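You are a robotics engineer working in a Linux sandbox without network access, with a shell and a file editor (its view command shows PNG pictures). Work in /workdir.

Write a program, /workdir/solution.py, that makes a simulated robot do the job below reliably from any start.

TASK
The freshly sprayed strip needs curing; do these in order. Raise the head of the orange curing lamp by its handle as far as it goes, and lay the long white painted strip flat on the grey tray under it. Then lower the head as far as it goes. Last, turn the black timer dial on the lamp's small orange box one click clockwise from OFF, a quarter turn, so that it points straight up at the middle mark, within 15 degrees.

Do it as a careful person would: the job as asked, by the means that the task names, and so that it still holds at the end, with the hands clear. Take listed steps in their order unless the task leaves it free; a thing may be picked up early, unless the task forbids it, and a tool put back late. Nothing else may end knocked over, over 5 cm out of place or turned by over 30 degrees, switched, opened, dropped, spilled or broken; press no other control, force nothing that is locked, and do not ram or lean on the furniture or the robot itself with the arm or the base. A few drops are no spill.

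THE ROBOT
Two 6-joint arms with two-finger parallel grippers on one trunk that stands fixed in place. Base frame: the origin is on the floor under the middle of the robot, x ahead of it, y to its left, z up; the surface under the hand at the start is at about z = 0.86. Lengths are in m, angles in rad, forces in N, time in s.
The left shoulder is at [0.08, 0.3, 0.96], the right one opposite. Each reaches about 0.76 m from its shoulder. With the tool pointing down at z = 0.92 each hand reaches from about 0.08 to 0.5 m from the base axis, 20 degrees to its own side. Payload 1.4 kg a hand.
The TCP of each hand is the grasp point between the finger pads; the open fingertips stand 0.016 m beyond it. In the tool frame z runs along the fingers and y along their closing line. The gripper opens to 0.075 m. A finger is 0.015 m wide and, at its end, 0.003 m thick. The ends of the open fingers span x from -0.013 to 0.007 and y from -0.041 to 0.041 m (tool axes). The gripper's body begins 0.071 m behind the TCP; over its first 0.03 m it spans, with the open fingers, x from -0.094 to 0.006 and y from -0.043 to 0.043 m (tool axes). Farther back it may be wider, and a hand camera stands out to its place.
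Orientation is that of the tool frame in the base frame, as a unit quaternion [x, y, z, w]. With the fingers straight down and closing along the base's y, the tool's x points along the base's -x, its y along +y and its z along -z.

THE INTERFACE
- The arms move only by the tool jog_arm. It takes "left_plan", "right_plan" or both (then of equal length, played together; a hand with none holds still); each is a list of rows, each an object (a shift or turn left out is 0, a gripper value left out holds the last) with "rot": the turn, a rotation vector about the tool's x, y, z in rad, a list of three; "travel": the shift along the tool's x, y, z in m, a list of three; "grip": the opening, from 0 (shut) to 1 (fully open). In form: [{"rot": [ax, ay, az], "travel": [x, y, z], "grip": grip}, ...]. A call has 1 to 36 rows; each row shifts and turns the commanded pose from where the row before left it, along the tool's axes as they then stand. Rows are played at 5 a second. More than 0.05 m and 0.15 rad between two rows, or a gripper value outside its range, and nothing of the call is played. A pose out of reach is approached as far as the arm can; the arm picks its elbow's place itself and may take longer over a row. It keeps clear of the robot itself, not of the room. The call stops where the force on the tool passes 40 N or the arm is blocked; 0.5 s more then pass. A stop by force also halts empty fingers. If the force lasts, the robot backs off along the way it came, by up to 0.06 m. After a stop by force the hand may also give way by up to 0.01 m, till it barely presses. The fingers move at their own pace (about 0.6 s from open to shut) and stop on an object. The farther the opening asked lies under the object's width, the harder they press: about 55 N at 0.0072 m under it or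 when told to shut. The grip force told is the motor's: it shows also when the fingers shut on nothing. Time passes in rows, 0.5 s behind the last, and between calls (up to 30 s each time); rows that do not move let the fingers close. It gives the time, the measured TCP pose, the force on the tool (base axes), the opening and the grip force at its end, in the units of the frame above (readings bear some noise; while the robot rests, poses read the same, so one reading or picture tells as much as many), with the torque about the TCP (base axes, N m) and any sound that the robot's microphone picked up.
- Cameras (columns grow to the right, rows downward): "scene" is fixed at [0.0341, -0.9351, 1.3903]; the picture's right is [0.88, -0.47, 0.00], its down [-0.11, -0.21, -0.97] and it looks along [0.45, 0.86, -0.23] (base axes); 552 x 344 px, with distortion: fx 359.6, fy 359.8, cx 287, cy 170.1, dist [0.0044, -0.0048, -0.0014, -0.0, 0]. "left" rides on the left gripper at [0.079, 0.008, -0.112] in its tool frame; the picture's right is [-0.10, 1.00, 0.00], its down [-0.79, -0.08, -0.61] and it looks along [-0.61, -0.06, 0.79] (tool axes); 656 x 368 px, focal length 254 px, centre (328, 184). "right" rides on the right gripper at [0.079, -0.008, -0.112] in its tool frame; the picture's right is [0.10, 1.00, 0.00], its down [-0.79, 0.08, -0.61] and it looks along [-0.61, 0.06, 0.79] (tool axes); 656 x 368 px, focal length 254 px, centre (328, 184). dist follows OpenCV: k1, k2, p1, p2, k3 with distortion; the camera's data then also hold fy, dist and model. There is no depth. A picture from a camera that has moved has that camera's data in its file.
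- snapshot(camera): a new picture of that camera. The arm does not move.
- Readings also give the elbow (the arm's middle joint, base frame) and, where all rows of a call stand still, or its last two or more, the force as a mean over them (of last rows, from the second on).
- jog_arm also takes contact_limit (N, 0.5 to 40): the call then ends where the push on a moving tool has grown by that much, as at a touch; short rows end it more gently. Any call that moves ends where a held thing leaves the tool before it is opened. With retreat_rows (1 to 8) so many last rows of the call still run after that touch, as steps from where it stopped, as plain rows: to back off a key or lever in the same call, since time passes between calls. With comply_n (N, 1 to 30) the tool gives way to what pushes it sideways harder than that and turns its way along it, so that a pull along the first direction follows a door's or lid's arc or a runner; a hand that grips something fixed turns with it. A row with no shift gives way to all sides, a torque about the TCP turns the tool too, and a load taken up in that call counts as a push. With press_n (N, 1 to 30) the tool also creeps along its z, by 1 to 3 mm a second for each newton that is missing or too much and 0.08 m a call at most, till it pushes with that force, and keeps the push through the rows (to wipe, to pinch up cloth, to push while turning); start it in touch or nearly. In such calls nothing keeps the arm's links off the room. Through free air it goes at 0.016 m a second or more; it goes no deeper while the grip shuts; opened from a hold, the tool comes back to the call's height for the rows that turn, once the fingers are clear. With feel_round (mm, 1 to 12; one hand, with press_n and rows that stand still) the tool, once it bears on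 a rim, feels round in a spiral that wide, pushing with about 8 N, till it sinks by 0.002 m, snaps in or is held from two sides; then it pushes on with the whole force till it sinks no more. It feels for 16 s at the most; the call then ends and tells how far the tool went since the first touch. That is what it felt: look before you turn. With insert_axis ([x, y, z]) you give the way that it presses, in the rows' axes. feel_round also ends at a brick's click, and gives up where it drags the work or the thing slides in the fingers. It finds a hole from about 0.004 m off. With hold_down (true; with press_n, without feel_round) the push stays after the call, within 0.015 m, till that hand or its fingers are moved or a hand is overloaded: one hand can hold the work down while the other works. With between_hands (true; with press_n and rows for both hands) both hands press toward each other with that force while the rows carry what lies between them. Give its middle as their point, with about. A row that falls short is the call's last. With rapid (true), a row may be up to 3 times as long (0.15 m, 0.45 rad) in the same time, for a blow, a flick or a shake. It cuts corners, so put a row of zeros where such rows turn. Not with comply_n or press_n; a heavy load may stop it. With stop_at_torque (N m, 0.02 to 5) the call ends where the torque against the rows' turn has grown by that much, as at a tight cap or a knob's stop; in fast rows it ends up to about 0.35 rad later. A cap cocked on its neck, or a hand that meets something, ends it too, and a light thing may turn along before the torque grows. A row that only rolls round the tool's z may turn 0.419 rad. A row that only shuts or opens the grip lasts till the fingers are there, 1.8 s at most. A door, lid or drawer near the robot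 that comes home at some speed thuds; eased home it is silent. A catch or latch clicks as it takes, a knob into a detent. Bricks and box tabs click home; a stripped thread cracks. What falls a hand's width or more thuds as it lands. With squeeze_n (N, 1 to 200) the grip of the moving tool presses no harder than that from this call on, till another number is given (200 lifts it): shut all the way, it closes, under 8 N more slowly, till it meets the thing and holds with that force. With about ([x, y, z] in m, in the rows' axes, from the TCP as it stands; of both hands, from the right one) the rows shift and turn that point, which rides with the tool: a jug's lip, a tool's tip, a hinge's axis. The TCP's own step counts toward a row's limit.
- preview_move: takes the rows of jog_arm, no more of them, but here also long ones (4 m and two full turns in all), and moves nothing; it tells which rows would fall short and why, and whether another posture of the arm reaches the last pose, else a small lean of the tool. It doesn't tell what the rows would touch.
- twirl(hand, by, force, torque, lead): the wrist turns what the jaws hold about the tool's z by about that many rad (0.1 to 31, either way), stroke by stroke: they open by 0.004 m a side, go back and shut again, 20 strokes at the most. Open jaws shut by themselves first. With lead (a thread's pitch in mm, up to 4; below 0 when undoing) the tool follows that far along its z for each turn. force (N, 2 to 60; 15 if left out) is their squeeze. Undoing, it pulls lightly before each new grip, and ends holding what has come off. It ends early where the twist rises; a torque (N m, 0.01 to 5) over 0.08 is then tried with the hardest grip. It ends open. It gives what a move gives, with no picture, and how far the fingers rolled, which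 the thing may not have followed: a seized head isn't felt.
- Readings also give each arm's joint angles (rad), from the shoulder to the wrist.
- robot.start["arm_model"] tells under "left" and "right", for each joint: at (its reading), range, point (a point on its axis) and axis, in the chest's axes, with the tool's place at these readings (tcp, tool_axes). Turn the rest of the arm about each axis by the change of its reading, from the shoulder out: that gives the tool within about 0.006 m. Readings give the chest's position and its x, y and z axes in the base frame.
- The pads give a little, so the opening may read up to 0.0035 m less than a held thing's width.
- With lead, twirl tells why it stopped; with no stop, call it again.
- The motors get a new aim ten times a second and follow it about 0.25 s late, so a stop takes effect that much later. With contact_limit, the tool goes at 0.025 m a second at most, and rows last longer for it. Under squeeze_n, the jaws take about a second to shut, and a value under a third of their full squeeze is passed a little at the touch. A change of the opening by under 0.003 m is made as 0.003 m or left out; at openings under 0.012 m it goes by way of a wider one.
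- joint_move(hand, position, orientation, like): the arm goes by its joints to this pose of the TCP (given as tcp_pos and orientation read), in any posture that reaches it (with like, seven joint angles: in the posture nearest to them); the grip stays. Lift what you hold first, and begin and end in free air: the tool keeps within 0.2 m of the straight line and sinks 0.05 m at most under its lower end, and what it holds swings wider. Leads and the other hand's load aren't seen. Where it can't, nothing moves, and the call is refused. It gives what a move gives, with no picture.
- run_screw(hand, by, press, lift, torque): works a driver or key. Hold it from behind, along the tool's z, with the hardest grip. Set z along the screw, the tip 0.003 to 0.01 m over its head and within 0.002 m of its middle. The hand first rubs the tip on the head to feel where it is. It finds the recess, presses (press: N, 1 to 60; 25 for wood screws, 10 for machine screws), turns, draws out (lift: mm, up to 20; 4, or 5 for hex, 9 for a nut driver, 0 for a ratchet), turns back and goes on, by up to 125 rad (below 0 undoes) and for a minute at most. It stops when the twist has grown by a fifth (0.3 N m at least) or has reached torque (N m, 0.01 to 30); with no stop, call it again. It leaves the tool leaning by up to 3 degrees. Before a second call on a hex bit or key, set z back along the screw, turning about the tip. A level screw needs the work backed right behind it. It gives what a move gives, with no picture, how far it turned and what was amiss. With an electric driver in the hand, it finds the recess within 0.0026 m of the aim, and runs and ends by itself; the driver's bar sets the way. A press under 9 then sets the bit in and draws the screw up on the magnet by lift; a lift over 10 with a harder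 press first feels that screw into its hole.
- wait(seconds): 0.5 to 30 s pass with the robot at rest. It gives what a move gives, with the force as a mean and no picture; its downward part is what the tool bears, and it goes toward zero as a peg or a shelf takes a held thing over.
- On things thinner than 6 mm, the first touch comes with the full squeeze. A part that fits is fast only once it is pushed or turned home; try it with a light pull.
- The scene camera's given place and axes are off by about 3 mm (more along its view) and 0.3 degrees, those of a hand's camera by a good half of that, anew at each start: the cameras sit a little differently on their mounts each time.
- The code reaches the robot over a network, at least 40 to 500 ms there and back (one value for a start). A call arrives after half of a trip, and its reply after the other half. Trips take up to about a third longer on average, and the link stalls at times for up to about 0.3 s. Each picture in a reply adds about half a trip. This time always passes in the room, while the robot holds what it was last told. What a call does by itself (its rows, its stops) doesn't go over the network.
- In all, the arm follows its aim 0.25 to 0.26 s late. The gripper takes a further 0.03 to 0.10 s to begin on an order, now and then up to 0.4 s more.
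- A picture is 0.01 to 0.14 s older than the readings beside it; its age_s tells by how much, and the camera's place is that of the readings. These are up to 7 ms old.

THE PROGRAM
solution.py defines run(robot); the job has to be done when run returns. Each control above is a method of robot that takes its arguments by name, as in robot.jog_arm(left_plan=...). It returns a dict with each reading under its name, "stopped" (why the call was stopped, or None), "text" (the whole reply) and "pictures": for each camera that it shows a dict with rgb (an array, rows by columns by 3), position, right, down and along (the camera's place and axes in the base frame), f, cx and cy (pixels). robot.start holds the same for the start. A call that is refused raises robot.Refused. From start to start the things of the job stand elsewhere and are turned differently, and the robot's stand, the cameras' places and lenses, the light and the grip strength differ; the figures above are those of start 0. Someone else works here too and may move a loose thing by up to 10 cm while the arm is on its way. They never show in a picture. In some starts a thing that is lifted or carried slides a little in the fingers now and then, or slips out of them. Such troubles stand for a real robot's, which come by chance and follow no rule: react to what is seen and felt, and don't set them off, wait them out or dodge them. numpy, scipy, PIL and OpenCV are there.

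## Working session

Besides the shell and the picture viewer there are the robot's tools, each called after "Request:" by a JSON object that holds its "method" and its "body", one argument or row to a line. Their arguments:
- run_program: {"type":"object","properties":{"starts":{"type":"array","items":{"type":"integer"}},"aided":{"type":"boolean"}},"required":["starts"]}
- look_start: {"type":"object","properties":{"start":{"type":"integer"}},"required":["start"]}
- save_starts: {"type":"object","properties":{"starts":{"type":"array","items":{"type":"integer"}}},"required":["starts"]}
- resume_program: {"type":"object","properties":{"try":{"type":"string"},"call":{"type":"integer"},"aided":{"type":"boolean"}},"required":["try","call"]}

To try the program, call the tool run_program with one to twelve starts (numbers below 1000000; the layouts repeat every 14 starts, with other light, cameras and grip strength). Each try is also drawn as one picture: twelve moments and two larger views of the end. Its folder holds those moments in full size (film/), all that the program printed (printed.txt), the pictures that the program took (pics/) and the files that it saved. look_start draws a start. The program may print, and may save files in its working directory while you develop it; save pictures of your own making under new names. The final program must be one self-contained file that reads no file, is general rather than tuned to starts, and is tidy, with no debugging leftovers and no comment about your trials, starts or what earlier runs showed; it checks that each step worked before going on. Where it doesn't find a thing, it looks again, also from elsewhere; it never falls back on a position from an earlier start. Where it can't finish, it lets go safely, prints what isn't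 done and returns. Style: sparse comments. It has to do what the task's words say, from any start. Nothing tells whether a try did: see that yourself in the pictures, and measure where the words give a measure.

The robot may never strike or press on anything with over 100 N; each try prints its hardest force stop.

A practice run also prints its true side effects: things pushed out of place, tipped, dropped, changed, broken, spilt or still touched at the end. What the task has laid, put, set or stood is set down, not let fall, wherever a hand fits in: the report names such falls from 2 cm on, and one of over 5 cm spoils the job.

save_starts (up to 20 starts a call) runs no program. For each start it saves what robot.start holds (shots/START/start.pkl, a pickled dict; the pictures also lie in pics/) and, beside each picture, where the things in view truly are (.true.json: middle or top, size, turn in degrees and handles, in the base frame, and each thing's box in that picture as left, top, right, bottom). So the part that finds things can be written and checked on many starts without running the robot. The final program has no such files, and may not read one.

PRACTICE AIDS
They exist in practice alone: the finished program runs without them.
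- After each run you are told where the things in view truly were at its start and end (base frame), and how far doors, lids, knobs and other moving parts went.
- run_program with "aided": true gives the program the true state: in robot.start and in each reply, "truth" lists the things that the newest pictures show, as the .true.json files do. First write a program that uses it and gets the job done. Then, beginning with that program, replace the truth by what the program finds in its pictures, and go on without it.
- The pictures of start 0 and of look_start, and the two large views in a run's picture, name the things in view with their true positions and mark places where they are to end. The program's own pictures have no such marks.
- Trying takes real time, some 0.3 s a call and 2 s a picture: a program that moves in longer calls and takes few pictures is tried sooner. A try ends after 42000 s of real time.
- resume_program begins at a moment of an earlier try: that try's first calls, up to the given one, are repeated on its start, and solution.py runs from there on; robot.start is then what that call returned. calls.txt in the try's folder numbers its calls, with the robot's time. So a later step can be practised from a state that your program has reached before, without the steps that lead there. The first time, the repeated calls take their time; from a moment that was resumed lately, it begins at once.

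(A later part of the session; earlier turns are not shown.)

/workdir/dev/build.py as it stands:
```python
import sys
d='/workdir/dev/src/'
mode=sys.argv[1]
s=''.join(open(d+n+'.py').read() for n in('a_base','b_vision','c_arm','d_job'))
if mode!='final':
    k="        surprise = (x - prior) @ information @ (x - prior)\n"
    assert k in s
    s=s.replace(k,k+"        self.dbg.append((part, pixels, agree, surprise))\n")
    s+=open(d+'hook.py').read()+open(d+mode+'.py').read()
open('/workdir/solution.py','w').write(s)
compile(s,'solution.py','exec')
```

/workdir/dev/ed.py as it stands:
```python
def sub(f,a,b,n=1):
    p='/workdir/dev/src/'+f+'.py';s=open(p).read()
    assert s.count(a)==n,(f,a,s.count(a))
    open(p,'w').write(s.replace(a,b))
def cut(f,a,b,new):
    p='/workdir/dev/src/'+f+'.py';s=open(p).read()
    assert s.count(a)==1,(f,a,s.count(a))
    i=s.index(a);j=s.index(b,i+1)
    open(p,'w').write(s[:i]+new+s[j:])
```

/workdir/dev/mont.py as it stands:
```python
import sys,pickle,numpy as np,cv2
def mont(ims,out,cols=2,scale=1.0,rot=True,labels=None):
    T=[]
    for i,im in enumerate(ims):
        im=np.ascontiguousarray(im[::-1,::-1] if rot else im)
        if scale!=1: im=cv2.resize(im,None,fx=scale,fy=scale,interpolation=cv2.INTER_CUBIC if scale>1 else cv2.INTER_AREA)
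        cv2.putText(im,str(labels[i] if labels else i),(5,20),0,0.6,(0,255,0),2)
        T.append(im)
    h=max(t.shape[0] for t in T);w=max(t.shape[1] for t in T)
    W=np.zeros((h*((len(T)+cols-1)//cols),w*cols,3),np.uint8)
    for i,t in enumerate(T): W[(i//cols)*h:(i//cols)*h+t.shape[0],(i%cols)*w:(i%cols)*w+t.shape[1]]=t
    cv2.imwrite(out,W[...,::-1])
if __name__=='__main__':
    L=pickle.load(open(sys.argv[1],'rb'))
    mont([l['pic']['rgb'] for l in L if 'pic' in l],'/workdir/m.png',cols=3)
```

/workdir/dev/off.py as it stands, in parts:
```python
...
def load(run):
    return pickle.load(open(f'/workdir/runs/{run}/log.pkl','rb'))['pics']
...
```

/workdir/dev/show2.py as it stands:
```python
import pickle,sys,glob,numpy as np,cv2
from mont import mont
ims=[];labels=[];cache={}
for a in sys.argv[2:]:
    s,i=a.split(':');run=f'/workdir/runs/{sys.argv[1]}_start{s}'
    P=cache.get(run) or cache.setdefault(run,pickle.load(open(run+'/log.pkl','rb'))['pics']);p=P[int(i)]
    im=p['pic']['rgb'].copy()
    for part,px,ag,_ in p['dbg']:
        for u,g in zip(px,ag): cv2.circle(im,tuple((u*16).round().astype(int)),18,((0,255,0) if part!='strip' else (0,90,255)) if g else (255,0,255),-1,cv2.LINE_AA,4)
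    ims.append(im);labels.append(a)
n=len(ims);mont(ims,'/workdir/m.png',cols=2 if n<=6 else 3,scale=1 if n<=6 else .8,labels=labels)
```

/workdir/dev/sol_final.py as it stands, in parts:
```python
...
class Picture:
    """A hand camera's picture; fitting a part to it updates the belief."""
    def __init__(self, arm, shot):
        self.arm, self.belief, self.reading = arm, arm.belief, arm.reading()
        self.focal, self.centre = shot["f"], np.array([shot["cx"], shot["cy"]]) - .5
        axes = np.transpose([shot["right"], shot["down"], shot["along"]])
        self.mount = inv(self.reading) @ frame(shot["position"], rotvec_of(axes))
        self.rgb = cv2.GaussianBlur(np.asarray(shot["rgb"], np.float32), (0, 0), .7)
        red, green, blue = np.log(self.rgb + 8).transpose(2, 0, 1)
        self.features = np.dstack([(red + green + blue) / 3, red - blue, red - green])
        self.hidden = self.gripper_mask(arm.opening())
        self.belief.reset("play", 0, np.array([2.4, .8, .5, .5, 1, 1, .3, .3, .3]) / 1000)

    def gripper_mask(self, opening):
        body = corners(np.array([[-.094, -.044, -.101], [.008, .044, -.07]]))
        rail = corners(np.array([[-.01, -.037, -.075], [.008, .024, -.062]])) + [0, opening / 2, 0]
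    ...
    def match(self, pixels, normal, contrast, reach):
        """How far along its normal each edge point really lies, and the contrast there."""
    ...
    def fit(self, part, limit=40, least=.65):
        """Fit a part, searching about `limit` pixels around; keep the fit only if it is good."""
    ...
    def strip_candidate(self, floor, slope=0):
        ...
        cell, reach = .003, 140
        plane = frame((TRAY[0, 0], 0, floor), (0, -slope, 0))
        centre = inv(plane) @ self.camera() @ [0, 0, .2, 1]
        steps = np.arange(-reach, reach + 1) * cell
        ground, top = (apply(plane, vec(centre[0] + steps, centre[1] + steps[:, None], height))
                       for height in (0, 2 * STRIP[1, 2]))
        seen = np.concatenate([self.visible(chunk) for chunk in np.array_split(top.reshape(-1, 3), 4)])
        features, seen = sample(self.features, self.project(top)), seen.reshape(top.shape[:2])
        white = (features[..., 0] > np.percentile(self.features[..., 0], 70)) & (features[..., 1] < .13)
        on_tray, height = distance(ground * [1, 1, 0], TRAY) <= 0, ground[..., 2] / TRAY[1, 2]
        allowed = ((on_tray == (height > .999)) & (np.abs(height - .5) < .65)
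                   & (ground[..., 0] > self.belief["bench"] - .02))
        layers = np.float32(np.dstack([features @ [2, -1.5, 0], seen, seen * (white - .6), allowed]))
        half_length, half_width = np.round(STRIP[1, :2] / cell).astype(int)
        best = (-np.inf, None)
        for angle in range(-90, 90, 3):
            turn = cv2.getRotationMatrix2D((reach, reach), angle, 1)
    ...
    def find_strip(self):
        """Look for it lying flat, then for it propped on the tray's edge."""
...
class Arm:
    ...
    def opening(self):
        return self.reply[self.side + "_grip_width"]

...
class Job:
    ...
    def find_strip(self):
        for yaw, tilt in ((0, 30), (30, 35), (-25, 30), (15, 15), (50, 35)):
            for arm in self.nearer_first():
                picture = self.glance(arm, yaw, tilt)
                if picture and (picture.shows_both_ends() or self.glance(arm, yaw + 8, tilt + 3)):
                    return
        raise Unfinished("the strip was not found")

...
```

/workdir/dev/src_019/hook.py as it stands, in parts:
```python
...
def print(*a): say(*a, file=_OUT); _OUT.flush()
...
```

```bash
cd /workdir/dev && cat src/d_job.py; cat src/hook.py src/x4.py
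```

```text
def lying(v, floor):
    """The strip's pose for (x, y, yaw) when it is level with its underside at this height."""
    return frame(vec(v[..., 0], v[..., 1], floor + STRIP[1, 2]), v[..., 2:3] * UP)


def apart(strip, other):
    return np.abs(apply(strip, STRIP) - apply(other, STRIP)).max()


def tip_depth(tilt):
    return .017 * np.cos(np.radians(tilt)) + .008 * np.sin(np.radians(tilt))


def hold_at(offset, tilt):
    """The hand in the strip's frame, taking it by its bare sides."""
    return tool(vec(offset - .005, 0, STRIP[0, 2] + .003 + tip_depth(tilt)), 0, tilt)


def dial_grip(angle, back=0):
    """The hand on the dial's bar at this angle, slanted so that it stays clear of the bench."""
    return frame(DIAL_FACE, vec(np.radians(angle - 90), 0, 0)) @ tool((-.005 - back, 0, .006), 0, 55)


def approach(strip, hold):
    """Where the hand looks from, where it hovers, and the grip itself."""
    hover = strip @ raised(hold, HOVER)
    return np.array([hover @ frame((0, 0, -.045)), hover, strip @ hold])


def underfoot(strip):
    """What the fingertips have to come near when they work on the strip."""
    return ("strip", "tray" if strip[..., 2, 3].mean() > TRAY[1, 2] else "bench")


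def grip_risk(arm, strip, hold, stages=3):
    """The risk at each of the open hand's last stages on its way to the strip."""
    return arm.risk(approach(strip, hold)[-stages:], OPENING, underfoot(strip) + ("bench",), strip)


class Job:
    def __init__(self, robot):
        self.robot, self.belief = robot, Belief()
        self.belief.reset("lamp", 0, [1] * 4)
        self.belief.reset("head", HEAD_TRAVEL / 2, [.035])
        self.belief.reset("strip", 0, [1] * 6)
        self.belief.reset("play", 0, [.001] * 9)
        self.forget_surroundings()
        self.left, self.right = Arm(robot, "left", self.belief), Arm(robot, "right", self.belief)

    def forget_surroundings(self):
        self.belief.reset("bench", TRAY[0, 0] - .1, [.03])
        self.belief.reset("mixer", (TRAY[0, 0] - .03, TIMER[1, 1] + .26), [.04] * 2)

    def survey(self):
        for arm in (self.left, self.right):
            Picture(arm, self.robot.start["pictures"][arm.side]).fit("fingers")
            arm.steer([frame((0, 0, .03)) @ arm.aim, frame((-.08, 0, .04)) @ arm.aim, arm.lookout()])
        self.find_lamp()

    def find_lamp(self):
        arm = self.right
        if self.belief.knows("lamp"):
            arm.park()
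        for yaw, tilt in ((0, 30), (20, 35), (-20, 35), (45, 35), (0, 50), (-40, 30)):
            arm.steer([arm.lookout(yaw, tilt)])
            picture = arm.look()
            if picture.find_lamp(arm.base[2] - .1):
                self.forget_surroundings()
                picture.fit("bench")
                return
        raise Unfinished("the lamp was not found")

    def handle_height(self):
        return HANDLE[:, 2].mean() - self.belief["head"][0]

    def see_head(self):
        picture = self.right.look()
        return picture.fit("lamp") and picture.fit("head")

    def find_head(self):
        for y, z, tilt in ((0, .32, 60), (-.06, .28, 65), (.06, .26, 55), (0, .34, 70)):
            self.right.travel(tool((-.26, y, z), 0, tilt))
            if self.see_head():
                return
            self.find_lamp()
        raise Unfinished("the lamp head was not found")

    def handle_grip(self, end):
        """The wrist is soft, so the hand is swung sideways to give the load a short lever; the
        elbow is kept bent, as a straight one makes the force reading unsteady."""
        arm = self.right
        heights = np.array([[self.handle_height()], [end]])

        def grips(v, back=0):
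            pose = tool(vec(HANDLE[0, 0] + .007 - back, v[..., 0], heights), 0, v[..., 2], -90)
            return pose @ frame(rotvec=np.radians(vec(0, v[..., 1], 0)))

        def cost(v):
            poses = grips(v)
            readings = arm.reading_for(poses)
            strained = arm.straining(poses, 35 if end > heights[0, 0] else -20)
            span = norm(arm.posture(readings)[0][..., 3, :] - arm.base, axis=-1).max(0)
            return (300 * np.abs(arm.give(readings)).max((0, 2)) + 2 * peril(.53 - span, .03)
                    + arm.risk(poses[0], .03, ("handle",), scale=.004)
                    + peril(arm.slack(poses[1]), .004) + peril(.04 - np.abs(v[:, 0]), .003)
                    + peril(arm.slack(grips(v, .04)[0]) + .005, .004)
                    + peril(arm.posture(strained)[2].min(0) + .005, .004))

        return grips(explore(cost, (0, 40, 95), (.015, 12, 6))[None])[0, 0]

    def heave(self, grip, end, first, last, lean):
        """One even stroke: take up the force `first`, go to the stop with up to `last`, ease off."""
        arm = self.right
        here = at_height(grip, arm.pose()[2, 3])
        there = at_height(grip, end + .008 * np.sign(last))
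        rows = int(min(16, 3 + abs(there[2, 3] - here[2, 3]) / .006))
        shares = np.r_[np.arange(1, rows + 1) / rows, 1]
        poses = [*[here] * 8, *between(here, there, shares), *[at_height(grip, end)] * 6]
        light = 4 * np.sign(last)
        forces = np.r_[np.linspace(light, first, 9)[1:], first + (last - first) * shares,
                       np.linspace(last, light, 7)[1:]]
        arm.steer(arm.straining(np.array(poses), forces[:, None], lean), step=.045)
        arm.steer([arm.straining(at_height(grip, arm.pose()[2, 3]), light, lean)])

    def slide_head(self, grip, end, strokes):
        """Go on until the head yields no more, pulling harder only after a stroke of little gain."""
        level, height = 0, self.right.pose()[2, 3]
        for _ in range(20):
            self.heave(grip, end, *strokes[level])
            gain, height = abs(self.right.pose()[2, 3] - height), self.right.pose()[2, 3]
            if abs(height - end) < .006 and gain < .0015:
                return
            level = min(level + (gain < .008), len(strokes) - 1)

    def move_head(self, slide, strokes):
        arm, end = self.right, HANDLE[:, 2].mean() - slide
        arm.grip(.045)
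        self.find_head()
        for _ in range(4):
            grip = self.handle_grip(end)
            arm.travel(frame((-.05, 0, 0)) @ grip)
            if not self.see_head():
                self.find_head()
                arm.travel(frame((-.05, 0, 0)) @ grip)
            grip = at_height(grip, self.handle_height())
            arm.settle(frame((-.035, 0, 0)) @ grip, .003, .004)
            arm.move(grip, step=.015)
            arm.settle(grip, .002, .003)
            arm.grip(0)
            if .008 < arm.opening() < .022:
                self.slide_head(grip, end, strokes)
            arm.grip(.045)
            self.belief.reset("head", HANDLE[:, 2].mean() - arm.pose()[2, 3], [.012])
            self.belief.loosen("lamp", (.002, .002, 0, .01))
            arm.shift((-.055, 0, 0))
            if not self.see_head():
                self.find_head()
            if abs(self.belief["head"][0] - slide) < .004:
                return arm.park()
        raise Unfinished("the lamp head does not go to its stop")

    def raise_head(self):
        self.move_head(0, RAISING)

    def strip_risk(self, poses):
        """How near the strip comes to things, and its middle to the edge of the bench."""
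        rim, solids = apply(poses, STRIP_RIM), self.belief.solids()
        edge = solids.pop("bench")[0, 0]
        gaps = np.array([distance(rim, box).min(-1) for box in solids.values()])
        return peril(gaps, .005).sum(0) + peril(poses[..., 0, 3] - edge - .008, .005)

    def plan_carry(self, arm):
        """Choose the grip and where to set the strip down: on the tray by the right hand, and by
        the left, which cannot reach the tray, on the bench in front of it."""
        onto_tray, edge = arm is self.right, self.belief["bench"][0]
        floor, heading = TRAY[1, 2] * onto_tray, -arm.sign * np.pi / 2
        turned = frame(rotvec=np.pi * UP)

        def cost(v, strip):
            hold, goal = hold_at(v[:, 0], v[:, 1]), lying(v[:, 2:], floor)
            total = (grip_risk(arm, strip, hold).sum(0) + grip_risk(arm, goal, hold, 2).sum(0)
                     + 5 * peril(arm.slack(approach(strip, hold)[1]), .009)
                     + self.strip_risk(raised(goal, LIFT)) + (v[:, 0] / .06) ** 2
                     + peril(.115 - np.abs(v[:, 0]), .003)
                     + .5 * peril(40 - v[:, 1], 4) + peril(v[:, 1] - 10, 4))
            if onto_tray:
                skew = heading - v[:, 4]
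                return (total + np.abs(v[:, 2]) / .08 + 3 * peril(v[:, 2] - TRAY[0, 0] - .012, .008)
                        + ((v[:, 3] + .5 * v[:, 2] * skew) / .02) ** 2 + (skew / .2) ** 2)
            return (total + grip_risk(self.right, goal @ turned, hold_at(0, 27)).sum(0)
                    + peril(v[:, 2] - edge - .015, .007) + (v[:, 3] - .1) ** 2 / .02
                    + ((v[:, 4] - heading) / .15) ** 2)

        plans, spread = [], (.03, 5, .025, .02, .15)
        spot = (-.07, 0, heading - .2) if onto_tray else (edge + .04, .12, heading)
        for strip in (self.belief.pose("strip"), self.belief.pose("strip") @ turned):
            for grip in ((0, 30), (-.1, 38)):
                if arm.slack(strip @ hold_at(*grip)) > -.1:
                    v = explore(lambda v: cost(v, strip), grip + spot, spread, 12, 100)
                    plans.append((cost(v[None], strip)[0], strip, hold_at(*v[:2]), lying(v[2:], floor)))
        for _, strip, hold, goal in sorted(plans, key=lambda plan: plan[0]):
            if max(*grip_risk(arm, strip, hold), *grip_risk(arm, goal, hold, 2)) < .7:
                return strip, hold, goal
        return None

    def plan_route(self, arm, hold, start, goal):
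        """Level poses of the strip, low over bench and tray, from above `start` to above `goal`."""
        floor = max(start[2, 3], goal[2, 3]) - STRIP[1, 2] + LIFT
        start, goal = (np.r_[place_of(p)[:2], np.arctan2(p[1, 0], p[0, 0])] for p in (start, goal))
        weights = np.array([np.interp(np.arange(49), np.arange(0, 49, 8), k) for k in np.eye(7)]).T

        def route(v):
            stops = np.c_[np.tile(start, (len(v), 1)), v, np.tile(goal, (len(v), 1))]
            return weights @ stops.reshape(-1, 7, 3)

        def cost(v):
            path = route(v)
            poses, steps = lying(path, floor), norm(np.diff(path, axis=1) * [1, 1, .14], axis=-1)
            hand = arm.risk(poses[:, ::2] @ hold, .066, ("strip", "bench"), poses[:, ::2])
            risk = self.strip_risk(poses)[:, 1:] + hand.repeat(2, 1)[:, 1:-1]
            return dot(steps, 1 + 50 * steps) + 10 * dot(steps + .01, risk)

        even = np.linspace(0, 1, 7)[1:-1]
        guesses = start + (goal - start) * np.array([
            vec(even, even, even), vec([0, 0, .2, .4, .7], [.4, .8, 1, 1, 1], even),
            vec(0, [0, 0, .1, .4, .7], [.1, .4, .8, 1, 1])])
        lane = (self.belief["bench"][0] + DIAL[0, 0]) / 2 - .02
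        guesses[2, :, 0] = start[0] + (lane - start[0]) * np.array([.5, 1, 1, 1, 1])
        guesses = guesses.reshape(3, -1)
        for guess in guesses[cost(guesses).argsort()]:
            poses = lying(route(descend(cost, guess, np.tile([.01, .015, .06], 5))[None])[0], floor)
            if self.strip_risk(poses).max() < self.strip_risk(poses[[0, -1]]).max() + .6:
                return poses[::2]
        raise Unfinished("there is no room to carry the strip")

    def see_strip(self, arm):
        self.belief.loosen("strip", (.012, .012, 0, .08, 0, 0))
        for _ in range(2):
            picture = arm.look()
            picture.fit("lamp")
            if picture.fit("strip", 20, .85):
                if arm is self.left:
                    picture.fit("mixer")
                return True
            arm.play([{}])
        return False

    def nearer_first(self):
        past_timer = self.belief.knows("strip") and self.belief["strip"][1] < TIMER[0, 1]
        return (self.right, self.left) if past_timer else (self.left, self.right)

    def on_tray(self):
        return self.belief.knows("strip") and self.belief["strip"][2] > TRAY[1, 2]

    def glance(self, arm, yaw, tilt):
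        """Look for the strip anew. Over the tray the hand tips up, or its fingers hide the ends."""
        arm.park(-arm.sign * yaw, tilt + 12 * (self.on_tray() and arm is self.right))
        picture = arm.look()
        if not picture.fit("lamp") and yaw == 0:
            self.find_lamp()
        if arm is self.left:
            picture.fit("mixer")
        return picture if picture.find_strip() else None

    def find_strip(self):
        for yaw, tilt in ((0, 30), (30, 35), (-25, 30), (15, 15), (50, 35)):
            for arm in self.nearer_first():
                picture = self.glance(arm, yaw, tilt)
                if picture and (picture.shows_both_ends() or self.glance(arm, yaw + 8, tilt + 3)):
                    return
        raise Unfinished("the strip was not found")

    def follow_strip(self, arm, strip):
        """The strip's pose from a new look, the same way round as `strip`; None if it has moved."""
        if self.see_strip(arm):
            seen = self.belief.pose("strip")
            seen = seen @ frame(rotvec=np.pi * UP * (dot(seen[:3, 0], strip[:3, 0]) < 0))
            if apart(seen, strip) < .02:
                return seen
        return None

    def take_strip(self, arm, strip, hold):
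        """Close the hand on the strip, looking again on the way down. Returns where it lies."""
        arm.grip(OPENING)
        arm.travel(approach(strip, hold)[0])
        for _ in range(4):
            before, strip = strip, self.follow_strip(arm, strip)
            if strip is None or grip_risk(arm, strip, hold, 2).max() > 1.2:
                return None
            hover = approach(strip, hold)[1]
            if apart(strip, before) < .002 and norm(arm.miss(hover)[0] * [1, 1, .4]) < .0025:
                break
            if not arm.settle(hover):
                break
        if (norm(arm.miss(hover)[0][:2]) < .004
                and all(arm.nudge(strip @ raised(hold, height)) for height in (.018, .009, .001))
                and arm.settle(strip @ hold, .0025, .004)):
            arm.grip(0)
            return self.follow_strip(arm, strip) if arm.holds_strip() else None
        arm.margin += .003
        arm.move(arm.pose())
        return None

    def carry_strip(self, arm, strip, hold, goal):
        strip = self.take_strip(arm, strip, hold)
        if strip is not None:
            route = self.plan_route(arm, hold, strip, goal) @ hold
            arm.hold, arm.load = hold, STRIP_WEIGHT
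            for poses in np.split(route, [1, 7, 13, 19]):
                if not (arm.move(poses, step=.02) and norm(arm.miss(poses[-1])[0][:2]) < .02
                        and arm.bear(poses[-1]) and arm.holds_strip()):
                    break
            else:
                arm.settle(route[-1], .003, .007)
            self.set_down(arm)
        arm.grip(OPENING)
        arm.steer([arm.aim @ inv(hold) @ raised(hold, HOVER + .005)], step=.012)
        arm.park()

    def set_down(self, arm):
        hold, arm.hold, arm.load = arm.hold, None, 0
        strip = arm.pose() @ inv(hold)
        spot = np.r_[strip[:2, 3], np.arctan2(strip[1, 0], strip[0, 0])]
        rest = lying(spot, TRAY[1, 2] * (tray_gap(strip) <= 0))
        self.belief.reset("strip", (*place_of(rest), spot[2], 0, 0), [.005] * 6)
        if arm.holds_strip():
            arm.move(raised(rest @ hold, -.003), step=.006)

    def skew(self):
        """How far the strip is turned from lying along the lamp head."""
        return np.pi / 2 - self.belief["strip"][3] % np.pi

    def push_strip(self):
        """The right hand cannot carry the strip far onto the tray, so two fingertips slide it on.
        They are set off toward the end that trails, which squares it up."""
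        arm = self.right

        def fingertips(x, y, gap):
            place = (x - tip_depth(90 - PUSH_TILT), y, TRAY[1, 2] + gap + tip_depth(PUSH_TILT))
            return tool(place, 0, PUSH_TILT)

        def behind():
            (x, y), skew = self.belief["strip"][:2], self.skew()
            return fingertips(x - STRIP[1, 1] - .09 * abs(skew) - .015,
                              y + STRIP[1, 1] * skew - np.clip(.15 * skew, -.028, .028), .003)

        arm.grip(OPENING)
        arm.travel(raised(behind(), .06))
        if self.see_strip(arm):
            arm.sweep(behind(), fingertips(-STRIP[1, 1], behind()[1, 3], .001))
        arm.park()
        return True

    def shove_strip(self, arm, spot, way, length):
        """Slide the strip with the shut fingertips from a spot on its side; spot and way are in its
        own frame. False if the hand has no room for that."""
        tips = np.add(spot, .004 * UP) + np.outer([-.017, -.012, length - .006], way)
        strips = self.belief.pose("strip") @ frame(np.outer([0, 0, length + .006], way))[:, None]
        near = underfoot(strips)

        def stages(v):
            return tool(apply(self.belief.pose("strip"), tips)[:, None], *v.T) @ frame((0, 0, -.012))

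        def cost(v):
            poses = stages(v)
            return (arm.risk(poses, 0, near[1:], strips).sum(0) + (v[:, 1] / 90) ** 2
                    + arm.risk(raised(poses[0], .06), 0) + peril(arm.slack(poses).min(0), .012))

        options = np.array([explore(cost, (0, 40, roll), (20, 10, 25)) for roll in (-80, 0, 80)])
        best = options[[cost(options).argmin()]]
        if arm.risk(stages(best), 0, near, strips).max() > .7:
            return False
        arm.grip(0)
        arm.travel(raised(stages(best)[0, 0], .06))
        if self.see_strip(arm):
            arm.sweep(*stages(best)[::2, 0])
        arm.park()
        arm.grip(OPENING)
        return True

    def centre_strip(self, aside):
        way = np.array([-np.sign(aside * self.belief.pose("strip")[1, 0]), 0, 0])
        return self.shove_strip(self.right, -way * STRIP[1], way, min(abs(aside), .07))

    def free_strip(self):
        """Slide it off the timer or the mixer, toward the middle of the gap between them."""
        strip = self.belief.pose("strip")
        off = strip[1, 3] - (TIMER[1, 1] + self.belief["mixer"][1]) / 2
        way, ahead = np.array([0, -np.sign(off * strip[1, 1]), 0]), np.sign(strip[0, 0])
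        return any(self.shove_strip(self.left, (-back * ahead, 0, 0) - way * STRIP[1], way, .035)
                   for back in (.03, .07, .115))

    def strip_within(self, area):
        """Whether the strip lies flat on the tray, inside this half length and half width."""
        rim = apply(self.belief.pose("strip"), corners(STRIP)[::2])
        return (np.abs(rim[:, :2]) < area).all() and np.abs(rim[:, 2] - TRAY[1, 2]).max() < .004

    def advance_strip(self):
        """One move that brings the strip nearer to its place. False if none is needed or possible."""
        (x, y), skew = self.belief["strip"][:2], self.skew()
        level = self.strip_within(np.inf) and abs(skew) < .6
        short, aside = level and x < -.015, y + .5 * min(x, 0) * skew
        if short and abs(aside) < .016 and abs(skew) < .1 - 3.5 * x:
            return self.push_strip()
        if self.strip_within(CURED_AREA - .003):
            return False
        if level and abs(aside) > .016 and x > -.085 and self.centre_strip(aside):
            return True
        for arm in (self.right, self.left) if y < TIMER[1, 1] else (self.left,):
            plan = self.plan_carry(arm)
            if plan:
                self.carry_strip(arm, *plan)
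                return True
        if y > TIMER[1, 1]:
            return self.free_strip()
        return level and abs(aside) > .016 and self.centre_strip(aside) or short and self.push_strip()

    def lay_strip(self):
        self.find_strip()
        for _ in range(14):
            if not self.advance_strip():
                break
            self.find_strip()
        self.left.margin = self.right.margin = 0
        if not self.strip_within(CURED_AREA + .045):
            raise Unfinished("the strip does not lie on the tray under the head")

    def lower_head(self):
        for _ in range(3):
            laid = self.belief["strip"][:3].copy()
            self.move_head(HEAD_TRAVEL, LOWERING)
            self.find_strip()
            if self.strip_within(CURED_AREA) or norm(self.belief["strip"][:3] - laid) < .01:
                return
            self.raise_head()
            self.lay_strip()
        raise Unfinished("the strip does not stay under the head")

    def read_dial(self):
        arm = self.left
        arm.grip(OPENING)
        for back, turn in ((.05, 90), (.08, 70), (.035, 80), (.12, 90)):
            arm.travel(dial_grip(turn, back))
            picture = arm.look()
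            angle = picture.pointer() if picture.fit("lamp", least=.5) else None
            if angle is not None:
                return angle
            self.find_lamp()
        raise Unfinished("the timer's pointer was not seen")

    def set_timer(self):
        arm = self.left
        for _ in range(4):
            angle = self.read_dial()
            if abs(angle - 90) < 8:
                return arm.park()
            # Near the robot the wrist cannot roll all the way back; the closing jaws make up for it.
            ahead = np.arange(15)
            angle += np.argmin(ahead / 15 + peril(arm.slack(dial_grip(angle + ahead, .03))))
            arm.grip(.036)
            arm.travel(dial_grip(angle, .03))
            arm.look().fit("lamp", 10, .5)
            arm.settle(dial_grip(angle, .03), .002, .003)
            arm.nudge(dial_grip(angle), step=.008)
            arm.settle(dial_grip(angle), .002, .003)
            arm.grip(0)
            if .006 < arm.opening() < .02:
                arm.move(dial_grip(np.linspace(angle, 90, 19)[1:]))
                arm.settle(dial_grip(90), .003, .004)
            arm.grip(.036)
            arm.shift((-.04, 0, 0), step=.012)
        raise Unfinished("the timer does not point at the middle mark")

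    def let_go(self):
        for arm in (self.left, self.right):
            with suppress(self.robot.Refused):
                if arm.hold is not None:
                    self.set_down(arm)
                arm.grip(OPENING)
                arm.steer([arm.aim @ frame((0, 0, -.04))], step=.012)
                if self.belief.knows("lamp"):
                    arm.park()


def run(robot):
    job = Job(robot)
    steps = [("find the lamp", job.survey),
             ("raise the lamp head", job.raise_head),
             ("lay the strip on the tray", job.lay_strip),
             ("lower the lamp head", job.lower_head),
             ("set the timer", job.set_timer)]
    try:
        while steps:
            steps[0][1]()
            steps.pop(0)
    except Exception as reason:
        job.let_go()
        print(f"Stopped: {reason}. Not done: {', '.join(name for name, _ in steps)}.")


# ---- development hook
import pickle, time
np.set_printoptions(precision=1, suppress=True, linewidth=170)
_OUT = open('dev.txt', 'w'); say = print
def print(*a): say(*a, file=_OUT); _OUT.flush()
LOG = []; PICS = []; VERB = 1
def TRUTH(rep): return {t['name']: t for t in rep.get('truth') or []}
_play = Arm.play
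def play(self, rows, **o):
    aim = self.aim
    r = _play(self, rows, **o)
    now = self.reading()
    LOG.append(dict(side=self.side, aim=aim, rep={k: v for k, v in self.reply.items() if k != 'pictures'}, o=o))
    if VERB or not r:
        print(' ', self.side[0], 't%.1f' % self.reply['time_s'], 'n%d' % len(rows), 'at', place_of(self.pose()) * 1000, 'lag', (place_of(now) - place_of(aim)) * 1000,
              np.degrees(rotvec_of(now @ inv(aim))), 'F', np.array(self.reply[self.side+'_contact_force']), 'w%.1f' % (self.opening() * 1000), (self.reply['stopped'] or '')[:75], self.reply.get('sound') or '')
    return r
Arm.play = play
_init = Picture.__init__
def init(self, arm, shot):
    _init(self, arm, shot); self.dbg = []
    PICS.append((self, dict(side=arm.side, rep={k: v for k, v in arm.reply.items() if k != 'pictures'}, pic=shot, x=self.belief.x.copy(), cov=self.belief.cov.copy(), slots=self.belief.slots)))
Picture.__init__ = init
_fit = Picture.fit
def fit(self, part, *a, **k):
    n = len(self.dbg); r = _fit(self, part, *a, **k)
    d = self.dbg[-1] if len(self.dbg) > n else None
    v = self.belief[part] if part in self.belief.slots else self.belief[self.arm.side + ' camera'][:3]
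    print('    pic', len(PICS) - 1, part, 'OK' if r else 'FAIL', d and 'q%.2f n%d s%.0f' % (d[2].mean(), len(d[2]), d[3]), v[:3] * 1000, np.degrees(v[3:]))
    return r
Picture.fit = fit
def dump():
    for p, d in PICS: d['dbg'] = p.dbg
    pickle.dump(dict(log=LOG, pics=[d for _, d in PICS]), open('log.pkl', 'wb'))
for nm in('find_strip','take_strip','carry_strip','push_strip','shove_strip','free_strip','plan_carry','plan_route','move_head','set_timer','read_dial','set_down','heave'):
    def wrap(f,nm=nm):
        def g(self,*a,**k):
            print('>>',nm);r=f(self,*a,**k)
            if nm=='plan_carry' and r: print('   hold',place_of(r[1])*1000,'tilt %.0f'%np.degrees(np.arccos(-r[1][2,2])),'goal',place_of(r[2])*1000,np.degrees(rotvec_of(r[2])))
            if nm=='read_dial': print('   dial',r)
            if nm=='take_strip' and r is None: print('   TAKE FAILED')
            return r
        return g
    setattr(Job,nm,wrap(getattr(Job,nm)))
_run=run
def run(robot):
    try: _run(robot)
    finally: dump()
```

```bash
cd /workdir/dev && python3 show2.py 025 26:14 26:16 27:12 27:13 27:14 27:15 && cat /workdir/runs/025_start27/dev.txt | grep -n "pic\|>>" | head -60
```

```text
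1:    pic 0 fingers OK q0.91 n54 s2 [-0.7  1.   2. ] []
3:    pic 1 fingers OK q1.00 n54 s2 [ 1.7 -0.7  0. ] []
6:    pic 2 lamp OK q0.94 n248 s1 [ 643.4 -246.1  859.1] [-4.]
7:    pic 2 bench OK q1.00 n69 s1 [-239.6] []
8:>> move_head
11:    pic 3 lamp OK q0.93 n131 s5 [ 640.  -217.6  859.2] [0.6]
12:    pic 3 head OK q1.00 n68 s2 [54.9] []
14:    pic 4 lamp OK q0.91 n93 s18 [ 646.6 -209.1  864.3] [1.6]
15:    pic 4 head OK q0.86 n28 s0 [54.9] []
21:>> heave
24:>> heave
29:    pic 5 lamp FAIL q0.38 n93 s6 [ 646.5 -209.2  864.1] [1.6]
31:    pic 6 lamp OK q0.91 n107 s5 [ 647.  -209.6  864.4] [1.7]
32:    pic 6 head OK q0.90 n52 s2 [0.2] []
34:>> find_strip
36:    pic 7 lamp OK q0.92 n186 s1 [ 649.  -213.   863.2] [1.2]
37:    pic 7 mixer FAIL q0.63 n43 s0 [-159.2  572. ] []
38:    pic 7 strip OK q0.94 n82 s1 [-76.4 443.7   9.4] [37.6 -0.1  0.1]
39:>> plan_carry
41:>> carry_strip
42:>> take_strip
45:    pic 8 lamp FAIL None [ 649.2 -213.2  863.1] [1.1]
46:    pic 8 strip OK q1.00 n58 s0 [-76.3 439.    9.4] [37.4 -0.1  0. ]
47:    pic 8 mixer OK q0.96 n55 s1 [-178.4  587.3] []
55:    pic 9 lamp FAIL None [ 648.8 -214.5  862.9] [1.]
56:    pic 9 strip OK q0.95 n58 s1 [-76.7 442.3   9.3] [37.7 -0.   0. ]
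57:    pic 9 mixer OK q0.86 n49 s2 [-178.2  588.3] []
63:    pic 10 lamp FAIL None [ 648.3 -214.5  862.9] [1.]
64:    pic 10 strip OK q0.94 n48 s2 [-76.1 441.3   9.3] [37.7 -0.  -0. ]
65:    pic 10 mixer OK q0.71 n31 s0 [-178.2  588.9] []
66:>> plan_route
77:>> set_down
82:>> find_strip
84:    pic 11 lamp OK q0.93 n259 s10 [ 647.3 -214.4  862.7] [1.]
85:    pic 11 strip OK q0.99 n82 s0 [-201.7  123.6    9.5] [-88.9  -0.    0. ]
86:>> plan_carry
88:>> carry_strip
89:>> take_strip
92:    pic 12 lamp FAIL q0.26 n39 s11 [ 647.3 -214.5  862.7] [1.]
93:    pic 12 strip OK q0.97 n60 s1 [-205.2  127.4    9.4] [-88.8  -0.    0. ]
96:    pic 13 lamp FAIL q0.42 n31 s10 [ 647.2 -214.6  862.5] [1.]
97:    pic 13 strip OK q0.83 n60 s0 [-206.8  126.5    9.4] [-88.9  -0.    0.1]
102:    pic 14 lamp FAIL q0.34 n32 s14 [ 647.2 -214.6  862.4] [1.]
103:    pic 14 strip OK q0.88 n60 s0 [-206.3  127.7    9.3] [-89.   -0.    0.1]
108:    pic 15 lamp FAIL q0.53 n34 s22 [ 647.2 -214.7  862.4] [1.]
109:    pic 15 strip OK q0.84 n49 s0 [-206.9  125.5    9.3] [-89.1  -0.    0.1]
110:>> plan_route
119:>> set_down
124:>> find_strip
126:    pic 16 lamp OK q0.91 n241 s1 [ 647.  -214.7  862.3] [0.9]
127:    pic 16 strip OK q1.00 n82 s0 [-96.5   7.2  23.9] [82.4  0.1  0. ]
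128:>> push_strip
131:    pic 17 lamp OK q0.84 n159 s18 [ 644.6 -215.6  862.1] [0.8]
132:    pic 17 strip OK q1.00 n76 s0 [-98.3   6.8  23.7] [81.9  0.1 -0. ]
146:>> find_strip
148:    pic 18 lamp OK q0.93 n241 s2 [ 644.6 -215.5  862.1] [0.8]
149:    pic 18 strip OK q1.00 n82 s0 [ 1.6  7.2 23.8] [-89.9  -0.1  -0. ]
150:>> move_head
153:    pic 19 lamp OK q0.94 n122 s1 [ 644.5 -215.5  862.1] [0.8]
154:    pic 19 head OK q0.89 n44 s2 [0.8] []
```

View /workdir/m.png

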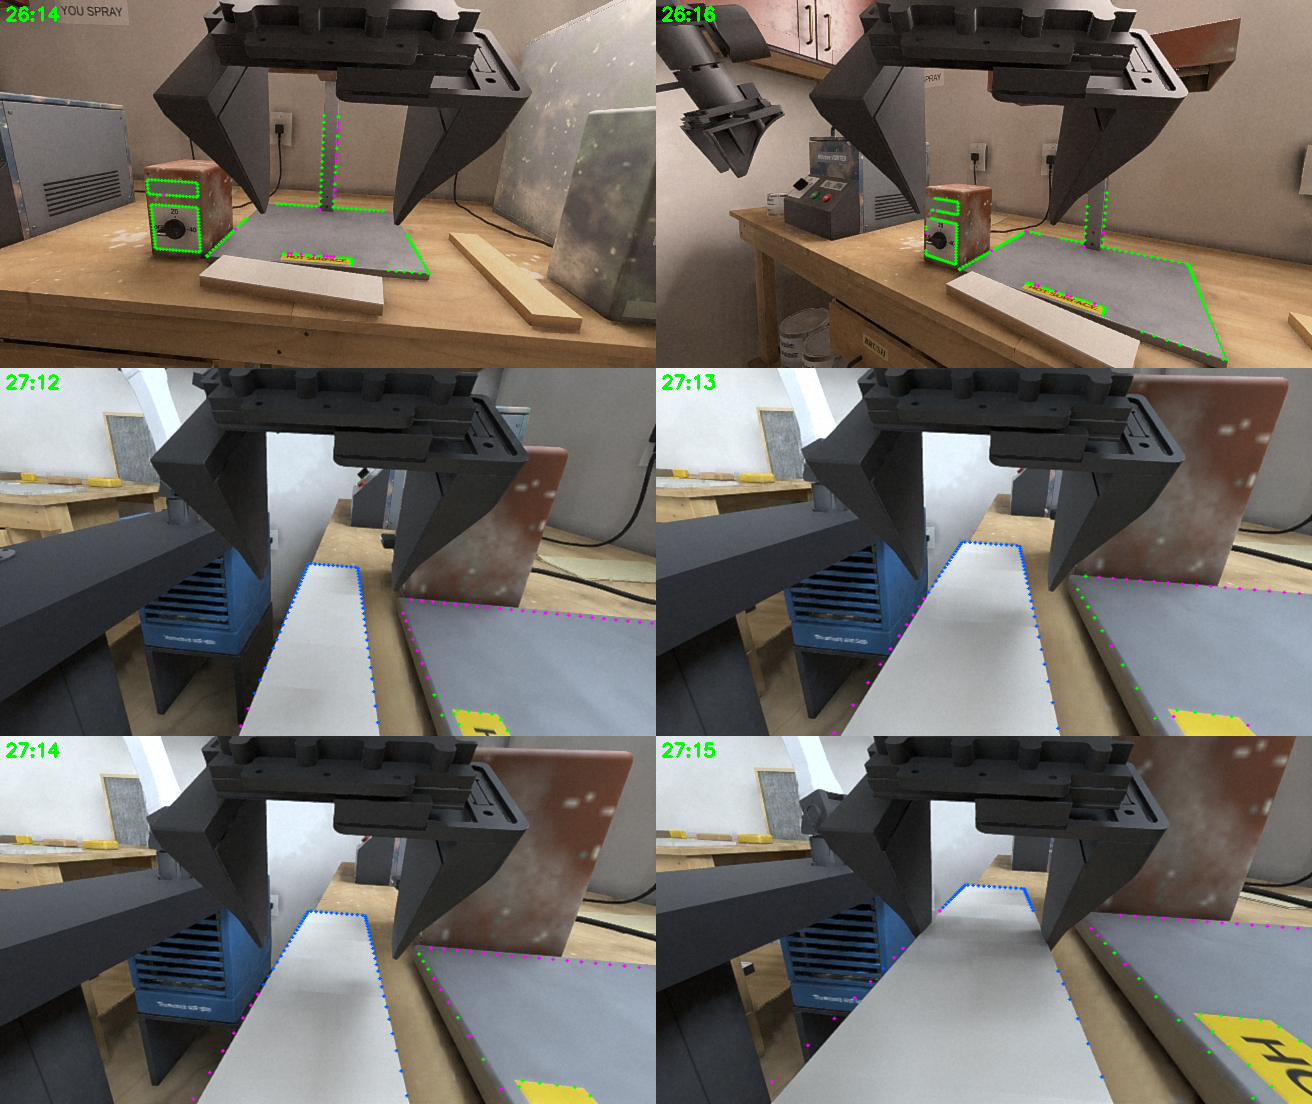

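```bash
cd /workdir/dev && cp -r src src_025 && cp sol_final.py sol_old.py && python3 - <<'E'
from ed import *
sub('b_vision','''        self.hidden = self.gripper_mask(arm.opening())
''','''        self.hidden = self.gripper_mask(arm.opening())
        # The gripper is a neutral grey, so it shows the colour of the light.
        gripper = cv2.erode(self.hidden, np.ones((25, 25), np.uint8)) > .5
        self.features[..., 1:] -= np.median(self.features[gripper], 0)[1:]
''')
sub('b_vision','(features[..., 1] < .13)','(features[..., 1] < .17)')
E
python3 build.py final && cp ../solution.py sol_final.py && nproc && cat > wb.py <<'E'
import sys,re,glob,pickle,numpy as np
from multiprocessing import Pool
import sol_final as N, sol_old as O
class R: start=pickle.load(open('/workdir/shots/1/start.pkl','rb'))
def test(run):
    P=pickle.load(open(f'/workdir/runs/{run}/log.pkl','rb'))['pics']
    txt=open(f'/workdir/runs/{run}/dev.txt').read().split('\n')
    idx=[];on=False
    for l in txt:
        if l.startswith('>>'): on=l.strip()=='>> find_strip'
        m=re.match(r'\s+pic (\d+) lamp',l)
        if on and m and int(m[1]) not in idx: idx.append(int(m[1]))
    out=[]
    for i in idx:
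        res=[]
        for S in(O,N):
            p=P[i];j=S.Job(R);b=j.belief
            if b.slots!=p['slots']: return []
            b.x,b.cov=p['x'].copy(),p['cov'].copy()
            arm=getattr(j,p['side']);arm.reply=p['rep']
            S.RANDOM=np.random.default_rng(0)
            pic=S.Picture(arm,p['pic']);pic.fit('lamp')
            if p['side']=='left': pic.fit('mixer')
            res.append(b['strip'][:4].copy() if pic.find_strip() else None)
        a,c=res
        same=(a is None and c is None) or (a is not None and c is not None and np.abs(a-c)[:3].max()<.003)
        out.append((run,i,P[i]['side'][0],same,a,c))
    return out
if __name__=='__main__':
    runs=sorted(d.split('/')[3] for r in sys.argv[1:] for d in glob.glob(f'/workdir/runs/{r}_start*/log.pkl'))
    np.set_printoptions(precision=3,suppress=True)
    with Pool(4) as p: res=sum(p.map(test,runs,1),[])
    print(len(res),'pictures; found old',sum(r[4] is not None for r in res),'new',sum(r[5] is not None for r in res))
    for r in res:
        if not r[3]: print(r)
E
OMP_NUM_THREADS=1 OPENBLAS_NUM_THREADS=1 timeout 570 python3 wb.py 025 020
```

```text
2
101 pictures; found old 91 new 91
```

```bash
cd /workdir/dev && sed -n '/pic 11/,$p' /workdir/runs/025_start26/dev.txt | cut -c1-170 | head -70; python3 - <<'E'
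from wb import *
np.set_printoptions(precision=3,suppress=True)
for r in test('025_start26'): print(r)
E
```

```text
    pic 11 lamp OK q0.90 n69 s4 [ 691.2 -220.6  860.2] [0.]
    pic 11 strip OK q1.00 n62 s1 [-200.7   51.6    9.3] [-88.7  -0.1  -0.1]
  r t138.5 n3 at [-199.6   24.4   49.5] lag [ 0.2 -0.7  1.6] [-0.6 -0.6  0.1] F [-0.3 -0.3  1.8] w74.9  
  r t139.7 n2 at [-199.6   25.3   49.9] lag [ 0.6 -1.4  2. ] [-0.4 -0.6  0.2] F [ 1.1 -0.2  1.1] w74.9  
    pic 12 lamp OK q0.92 n65 s2 [ 690.9 -220.6  860.4] [0.]
    pic 12 strip OK q1.00 n62 s0 [-200.4   51.2    9.2] [-88.5  -0.1  -0. ]
  r t141.8 n2 at [-200.7   25.3   39.4] lag [-0.4 -1.6  2.4] [-0.3 -0.6  0.1] F [ 0.6 -0.8  0.3] w74.9  
  r t142.9 n2 at [-197.9   27.1   34.4] lag [1.4 0.1 6.9] [-0.1 -1.1 -0. ] F [-0.6 -0.1  1.2] w74.9  
  r t144.0 n2 at [-200.1   25.8   19.1] lag [0.9 0.4 4. ] [-0.  -0.7 -0.2] F [ 0.7 -0.5  1.1] w74.9  
  r t145.6 n3 at [-199.7   25.9   18.7] lag [1.3 0.5 3.6] [-0.  -0.7 -0.1] F [-2.4  0.2  1.4] w65.5  
    pic 13 lamp OK q0.97 n64 s1 [ 690.9 -220.5  860.4] [0.]
    pic 13 strip OK q1.00 n52 s1 [-201.    49.9    9.1] [-88.5  -0.1  -0. ]
>> plan_route
  r t149.6 n3 at [-203.4   24.7   35.6] lag [ -5.1  -1.3 -17.7] [-0.7  2.5 -0.2] F [-0.1  0.3 -3.9] w65.5  
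  r t150.7 n2 at [-199.9   25.1   46. ] lag [ -5.2  -4.2 -17.5] [-1.7  2.3 -0. ] F [ 1.3  0.2 -3.9] w65.5  
  r t152.9 n7 at [-197.    20.9   47.5] lag [ -5.1  -3.  -16. ] [-1.6  2.2  0.1] F [-0.4  0.6 -3.8] w65.5  
  r t155.0 n7 at [-195.2   19.7   49.7] lag [ -4.1  -2.7 -13.9] [-1.6  1.9  0.1] F [-2.8  0.8 -4.7] w65.5  
  r t157.2 n7 at [-189.4   14.3   59.1] lag [-3.8 -3.  -4.5] [-1.6  0.7  0.1] F [-6.5  1.7 -3.3] w65.5  
  r t158.3 n2 at [-191.2   12.9   54. ] lag [-2.4 -1.6 -0.6] [-1.1  0.4  0.1] F [-1.9  1.2 -1.9] w65.5  
  r t159.4 n2 at [-193.6   12.1   49.8] lag [-3.  -0.9  0.2] [-0.7  0.1  0.2] F [ 0.4  0.5 -0.2] w65.5  
  r t162.4 n11 at [-172.8    3.4   46.1] lag [-65.1  13.6  -6.2] [ 0.3 13.4  5.7] F [-17.2  -1.    0.6] w65.3  
>> set_down
  r t165.9 n14 at [-179.5    3.8   25.1] lag [-4.1  0.4 -7.8] [-0.3  1.5 -0.1] F [ 4.6  0.  -0.1] w65.5  
  r t167.4 n3 at [-179.5    3.6   25. ] lag [-4.1  0.2 -7.9] [-0.3  1.5 -0.1] F [ 1.5  0.3 -0.3] w74.9  
  r t169.0 n4 at [-179.3    4.    58.5] lag [-2.3  0.4 -8.5] [-0.3  1.2  0. ] F [ 0.   0.3 -2.3] w74.9  
  r t173.2 n15 at [-397.9  -29.1  216.4] lag [ 2.4  2.  -0.3] [-0.  -0.4  0.1] F [ 0.6 -1.2 -0.2] w74.9  
>> find_strip
  r t174.8 n4 at [-401.1  -30.2  216.1] lag [-1.3  1.1  0.4] [0.1 0.4 0.1] F [ 2.4 -1.   2.4] w74.9  
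    pic 14 lamp OK q0.91 n214 s2 [ 690.8 -220.7  860.5] [0.]
  l t179.6 n4 at [-394.1  473.7  210.1] lag [ 5.2 -2.1 -4.4] [-0.2  0.5 -0.1] F [-0.6  0.9 -1.1] w74.9  
    pic 15 lamp OK q0.87 n120 s3 [ 690.8 -220.7  860.5] [0.]
    pic 15 mixer OK q0.89 n53 s0 [-176.4  591.2] []
  r t184.8 n7 at [-400.2  -28.3  219.1] lag [0.3 1.2 3.5] [ 0.1 -0.5 -0.3] F [-0.1  2.2  1. ] w74.9  
    pic 16 lamp OK q0.94 n205 s1 [ 690.8 -220.7  860.5] [0.]
  l t189.8 n7 at [-394.6  473.3  210.6] lag [ 6.1 -1.2 -1.8] [-0.   0.1  0.1] F [ 0.6 -1.4  0.2] w74.9  
    pic 17 lamp OK q0.86 n132 s1 [ 690.8 -220.6  860.5] [0.]
    pic 17 mixer OK q0.77 n48 s1 [-176.3  590.9] []
  r t195.9 n10 at [-400.2  -31.8  214.2] lag [-0.5  0.7 -1.4] [0.3 0.2 0.4] F [-0.9 -1.9 -3. ] w74.9  
    pic 18 lamp OK q0.94 n176 s1 [ 690.8 -220.7  860.5] [0.]
  l t201.9 n10 at [-394.4  475.7  212.3] lag [ 3.9 -1.7 -3.7] [-0.7  0.1 -0.3] F [-1.4  1.9 -2.9] w74.9  
    pic 19 lamp OK q0.96 n105 s2 [ 690.8 -220.6  860.4] [0.1]
    pic 19 mixer OK q0.88 n51 s0 [-176.4  590.9] []
  r t207.6 n10 at [-401.3  -29.6  216.2] lag [ 0.1  1.1 -0.1] [-0.  -0.5 -0.4] F [-2.2  0.2 -1.5] w74.9  
    pic 20 lamp OK q0.86 n111 s0 [ 690.8 -220.6  860.4] [0.1]
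  l t213.7 n9 at [-397.4  477.   212.6] lag [ 3.2  1.  -4.5] [-0.2 -0.2  0.1] F [-2.7  0.3 -4.7] w74.9  
    pic 21 lamp OK q0.83 n54 s1 [ 690.8 -220.5  860.4] [0.1]
    pic 21 mixer FAIL q0.81 n36 s1 [-176.3  590.9] []
  r t218.8 n7 at [-398.4  -29.6  219.7] lag [ 2.8 -0.7  3.2] [-0.1 -0.7 -0.1] F [1.2 0.9 2.1] w74.9  
    pic 22 lamp OK q0.85 n222 s2 [ 690.8 -220.5  860.4] [0.1]
  l t225.5 n9 at [-395.9  474.2  206.7] lag [ 5.7  0.1 -6.2] [0.1 0.7 0. ] F [ 0.9 -0.7 -0.5] w74.9  
    pic 23 lamp OK q0.91 n135 s1 [ 690.8 -220.4  860.4] [0.1]
    pic 23 mixer FAIL q0.59 n29 s1 [-176.3  590.8] []
  l t230.6 n3 at [-395.8  474.2  206.5] lag [ 5.7  0.2 -6.1] [0.  0.6 0.1] F [ 0.7 -1.8 -0.8] w74.9  
  l t232.4 n5 at [-412.1  490.1  241.2] lag [ 4.6 -0.6 -4.4] [0.1 0.3 0.1] F [-1.5 -2.3 -2. ] w74.9  
  l t235.7 n10 at [-394.2  475.2  209.7] lag [ 4.9 -1.  -4.4] [-0.7 -0.  -0.4] F [-1.   2.4 -3. ] w74.9  
  r t237.1 n3 at [-398.9  -29.5  218.6] lag [ 2.5 -0.7  2.4] [-0.1 -0.5 -0.3] F [0.9 0.4 0.8] w74.9  
  r t238.8 n5 at [-419.9  -49.2  240.3] lag [ 0.4  0.8 -3.8] [-0.1  0.2 -0.1] F [-1.3  2.  -2.2] w74.9  
  r t241.6 n10 at [-399.4  -29.4  215.3] lag [ 1.9  1.7 -0.4] [ 0.3 -0.3  0.3] F [ 0.1 -1.8 -0.2] w74.9  
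Stopped: the strip was not found. Not done: lay the strip on the tray, lower the lamp head, set the timer.
('025_start26', 6, 'l', np.True_, array([-0.059,  0.374,  0.01 ,  0.103]), array([-0.059,  0.374,  0.01 ,  0.103]))
('025_start26', 10, 'r', np.True_, array([-0.2  ,  0.052,  0.009, -1.547]), array([-0.2  ,  0.052,  0.009, -1.547]))
('025_start26', 14, 'r', True, None, None)
('025_start26', 15, 'l', True, None, None)
('025_start26', 16, 'r', True, None, None)
('025_start26', 17, 'l', True, None, None)
('025_start26', 18, 'r', True, None, None)
('025_start26', 19, 'l', True, None, None)
('025_start26', 20, 'r', True, None, None)
('025_start26', 21, 'l', True, None, None)
('025_start26', 22, 'r', True, None, None)
('025_start26', 23, 'l', True, None, None)
```

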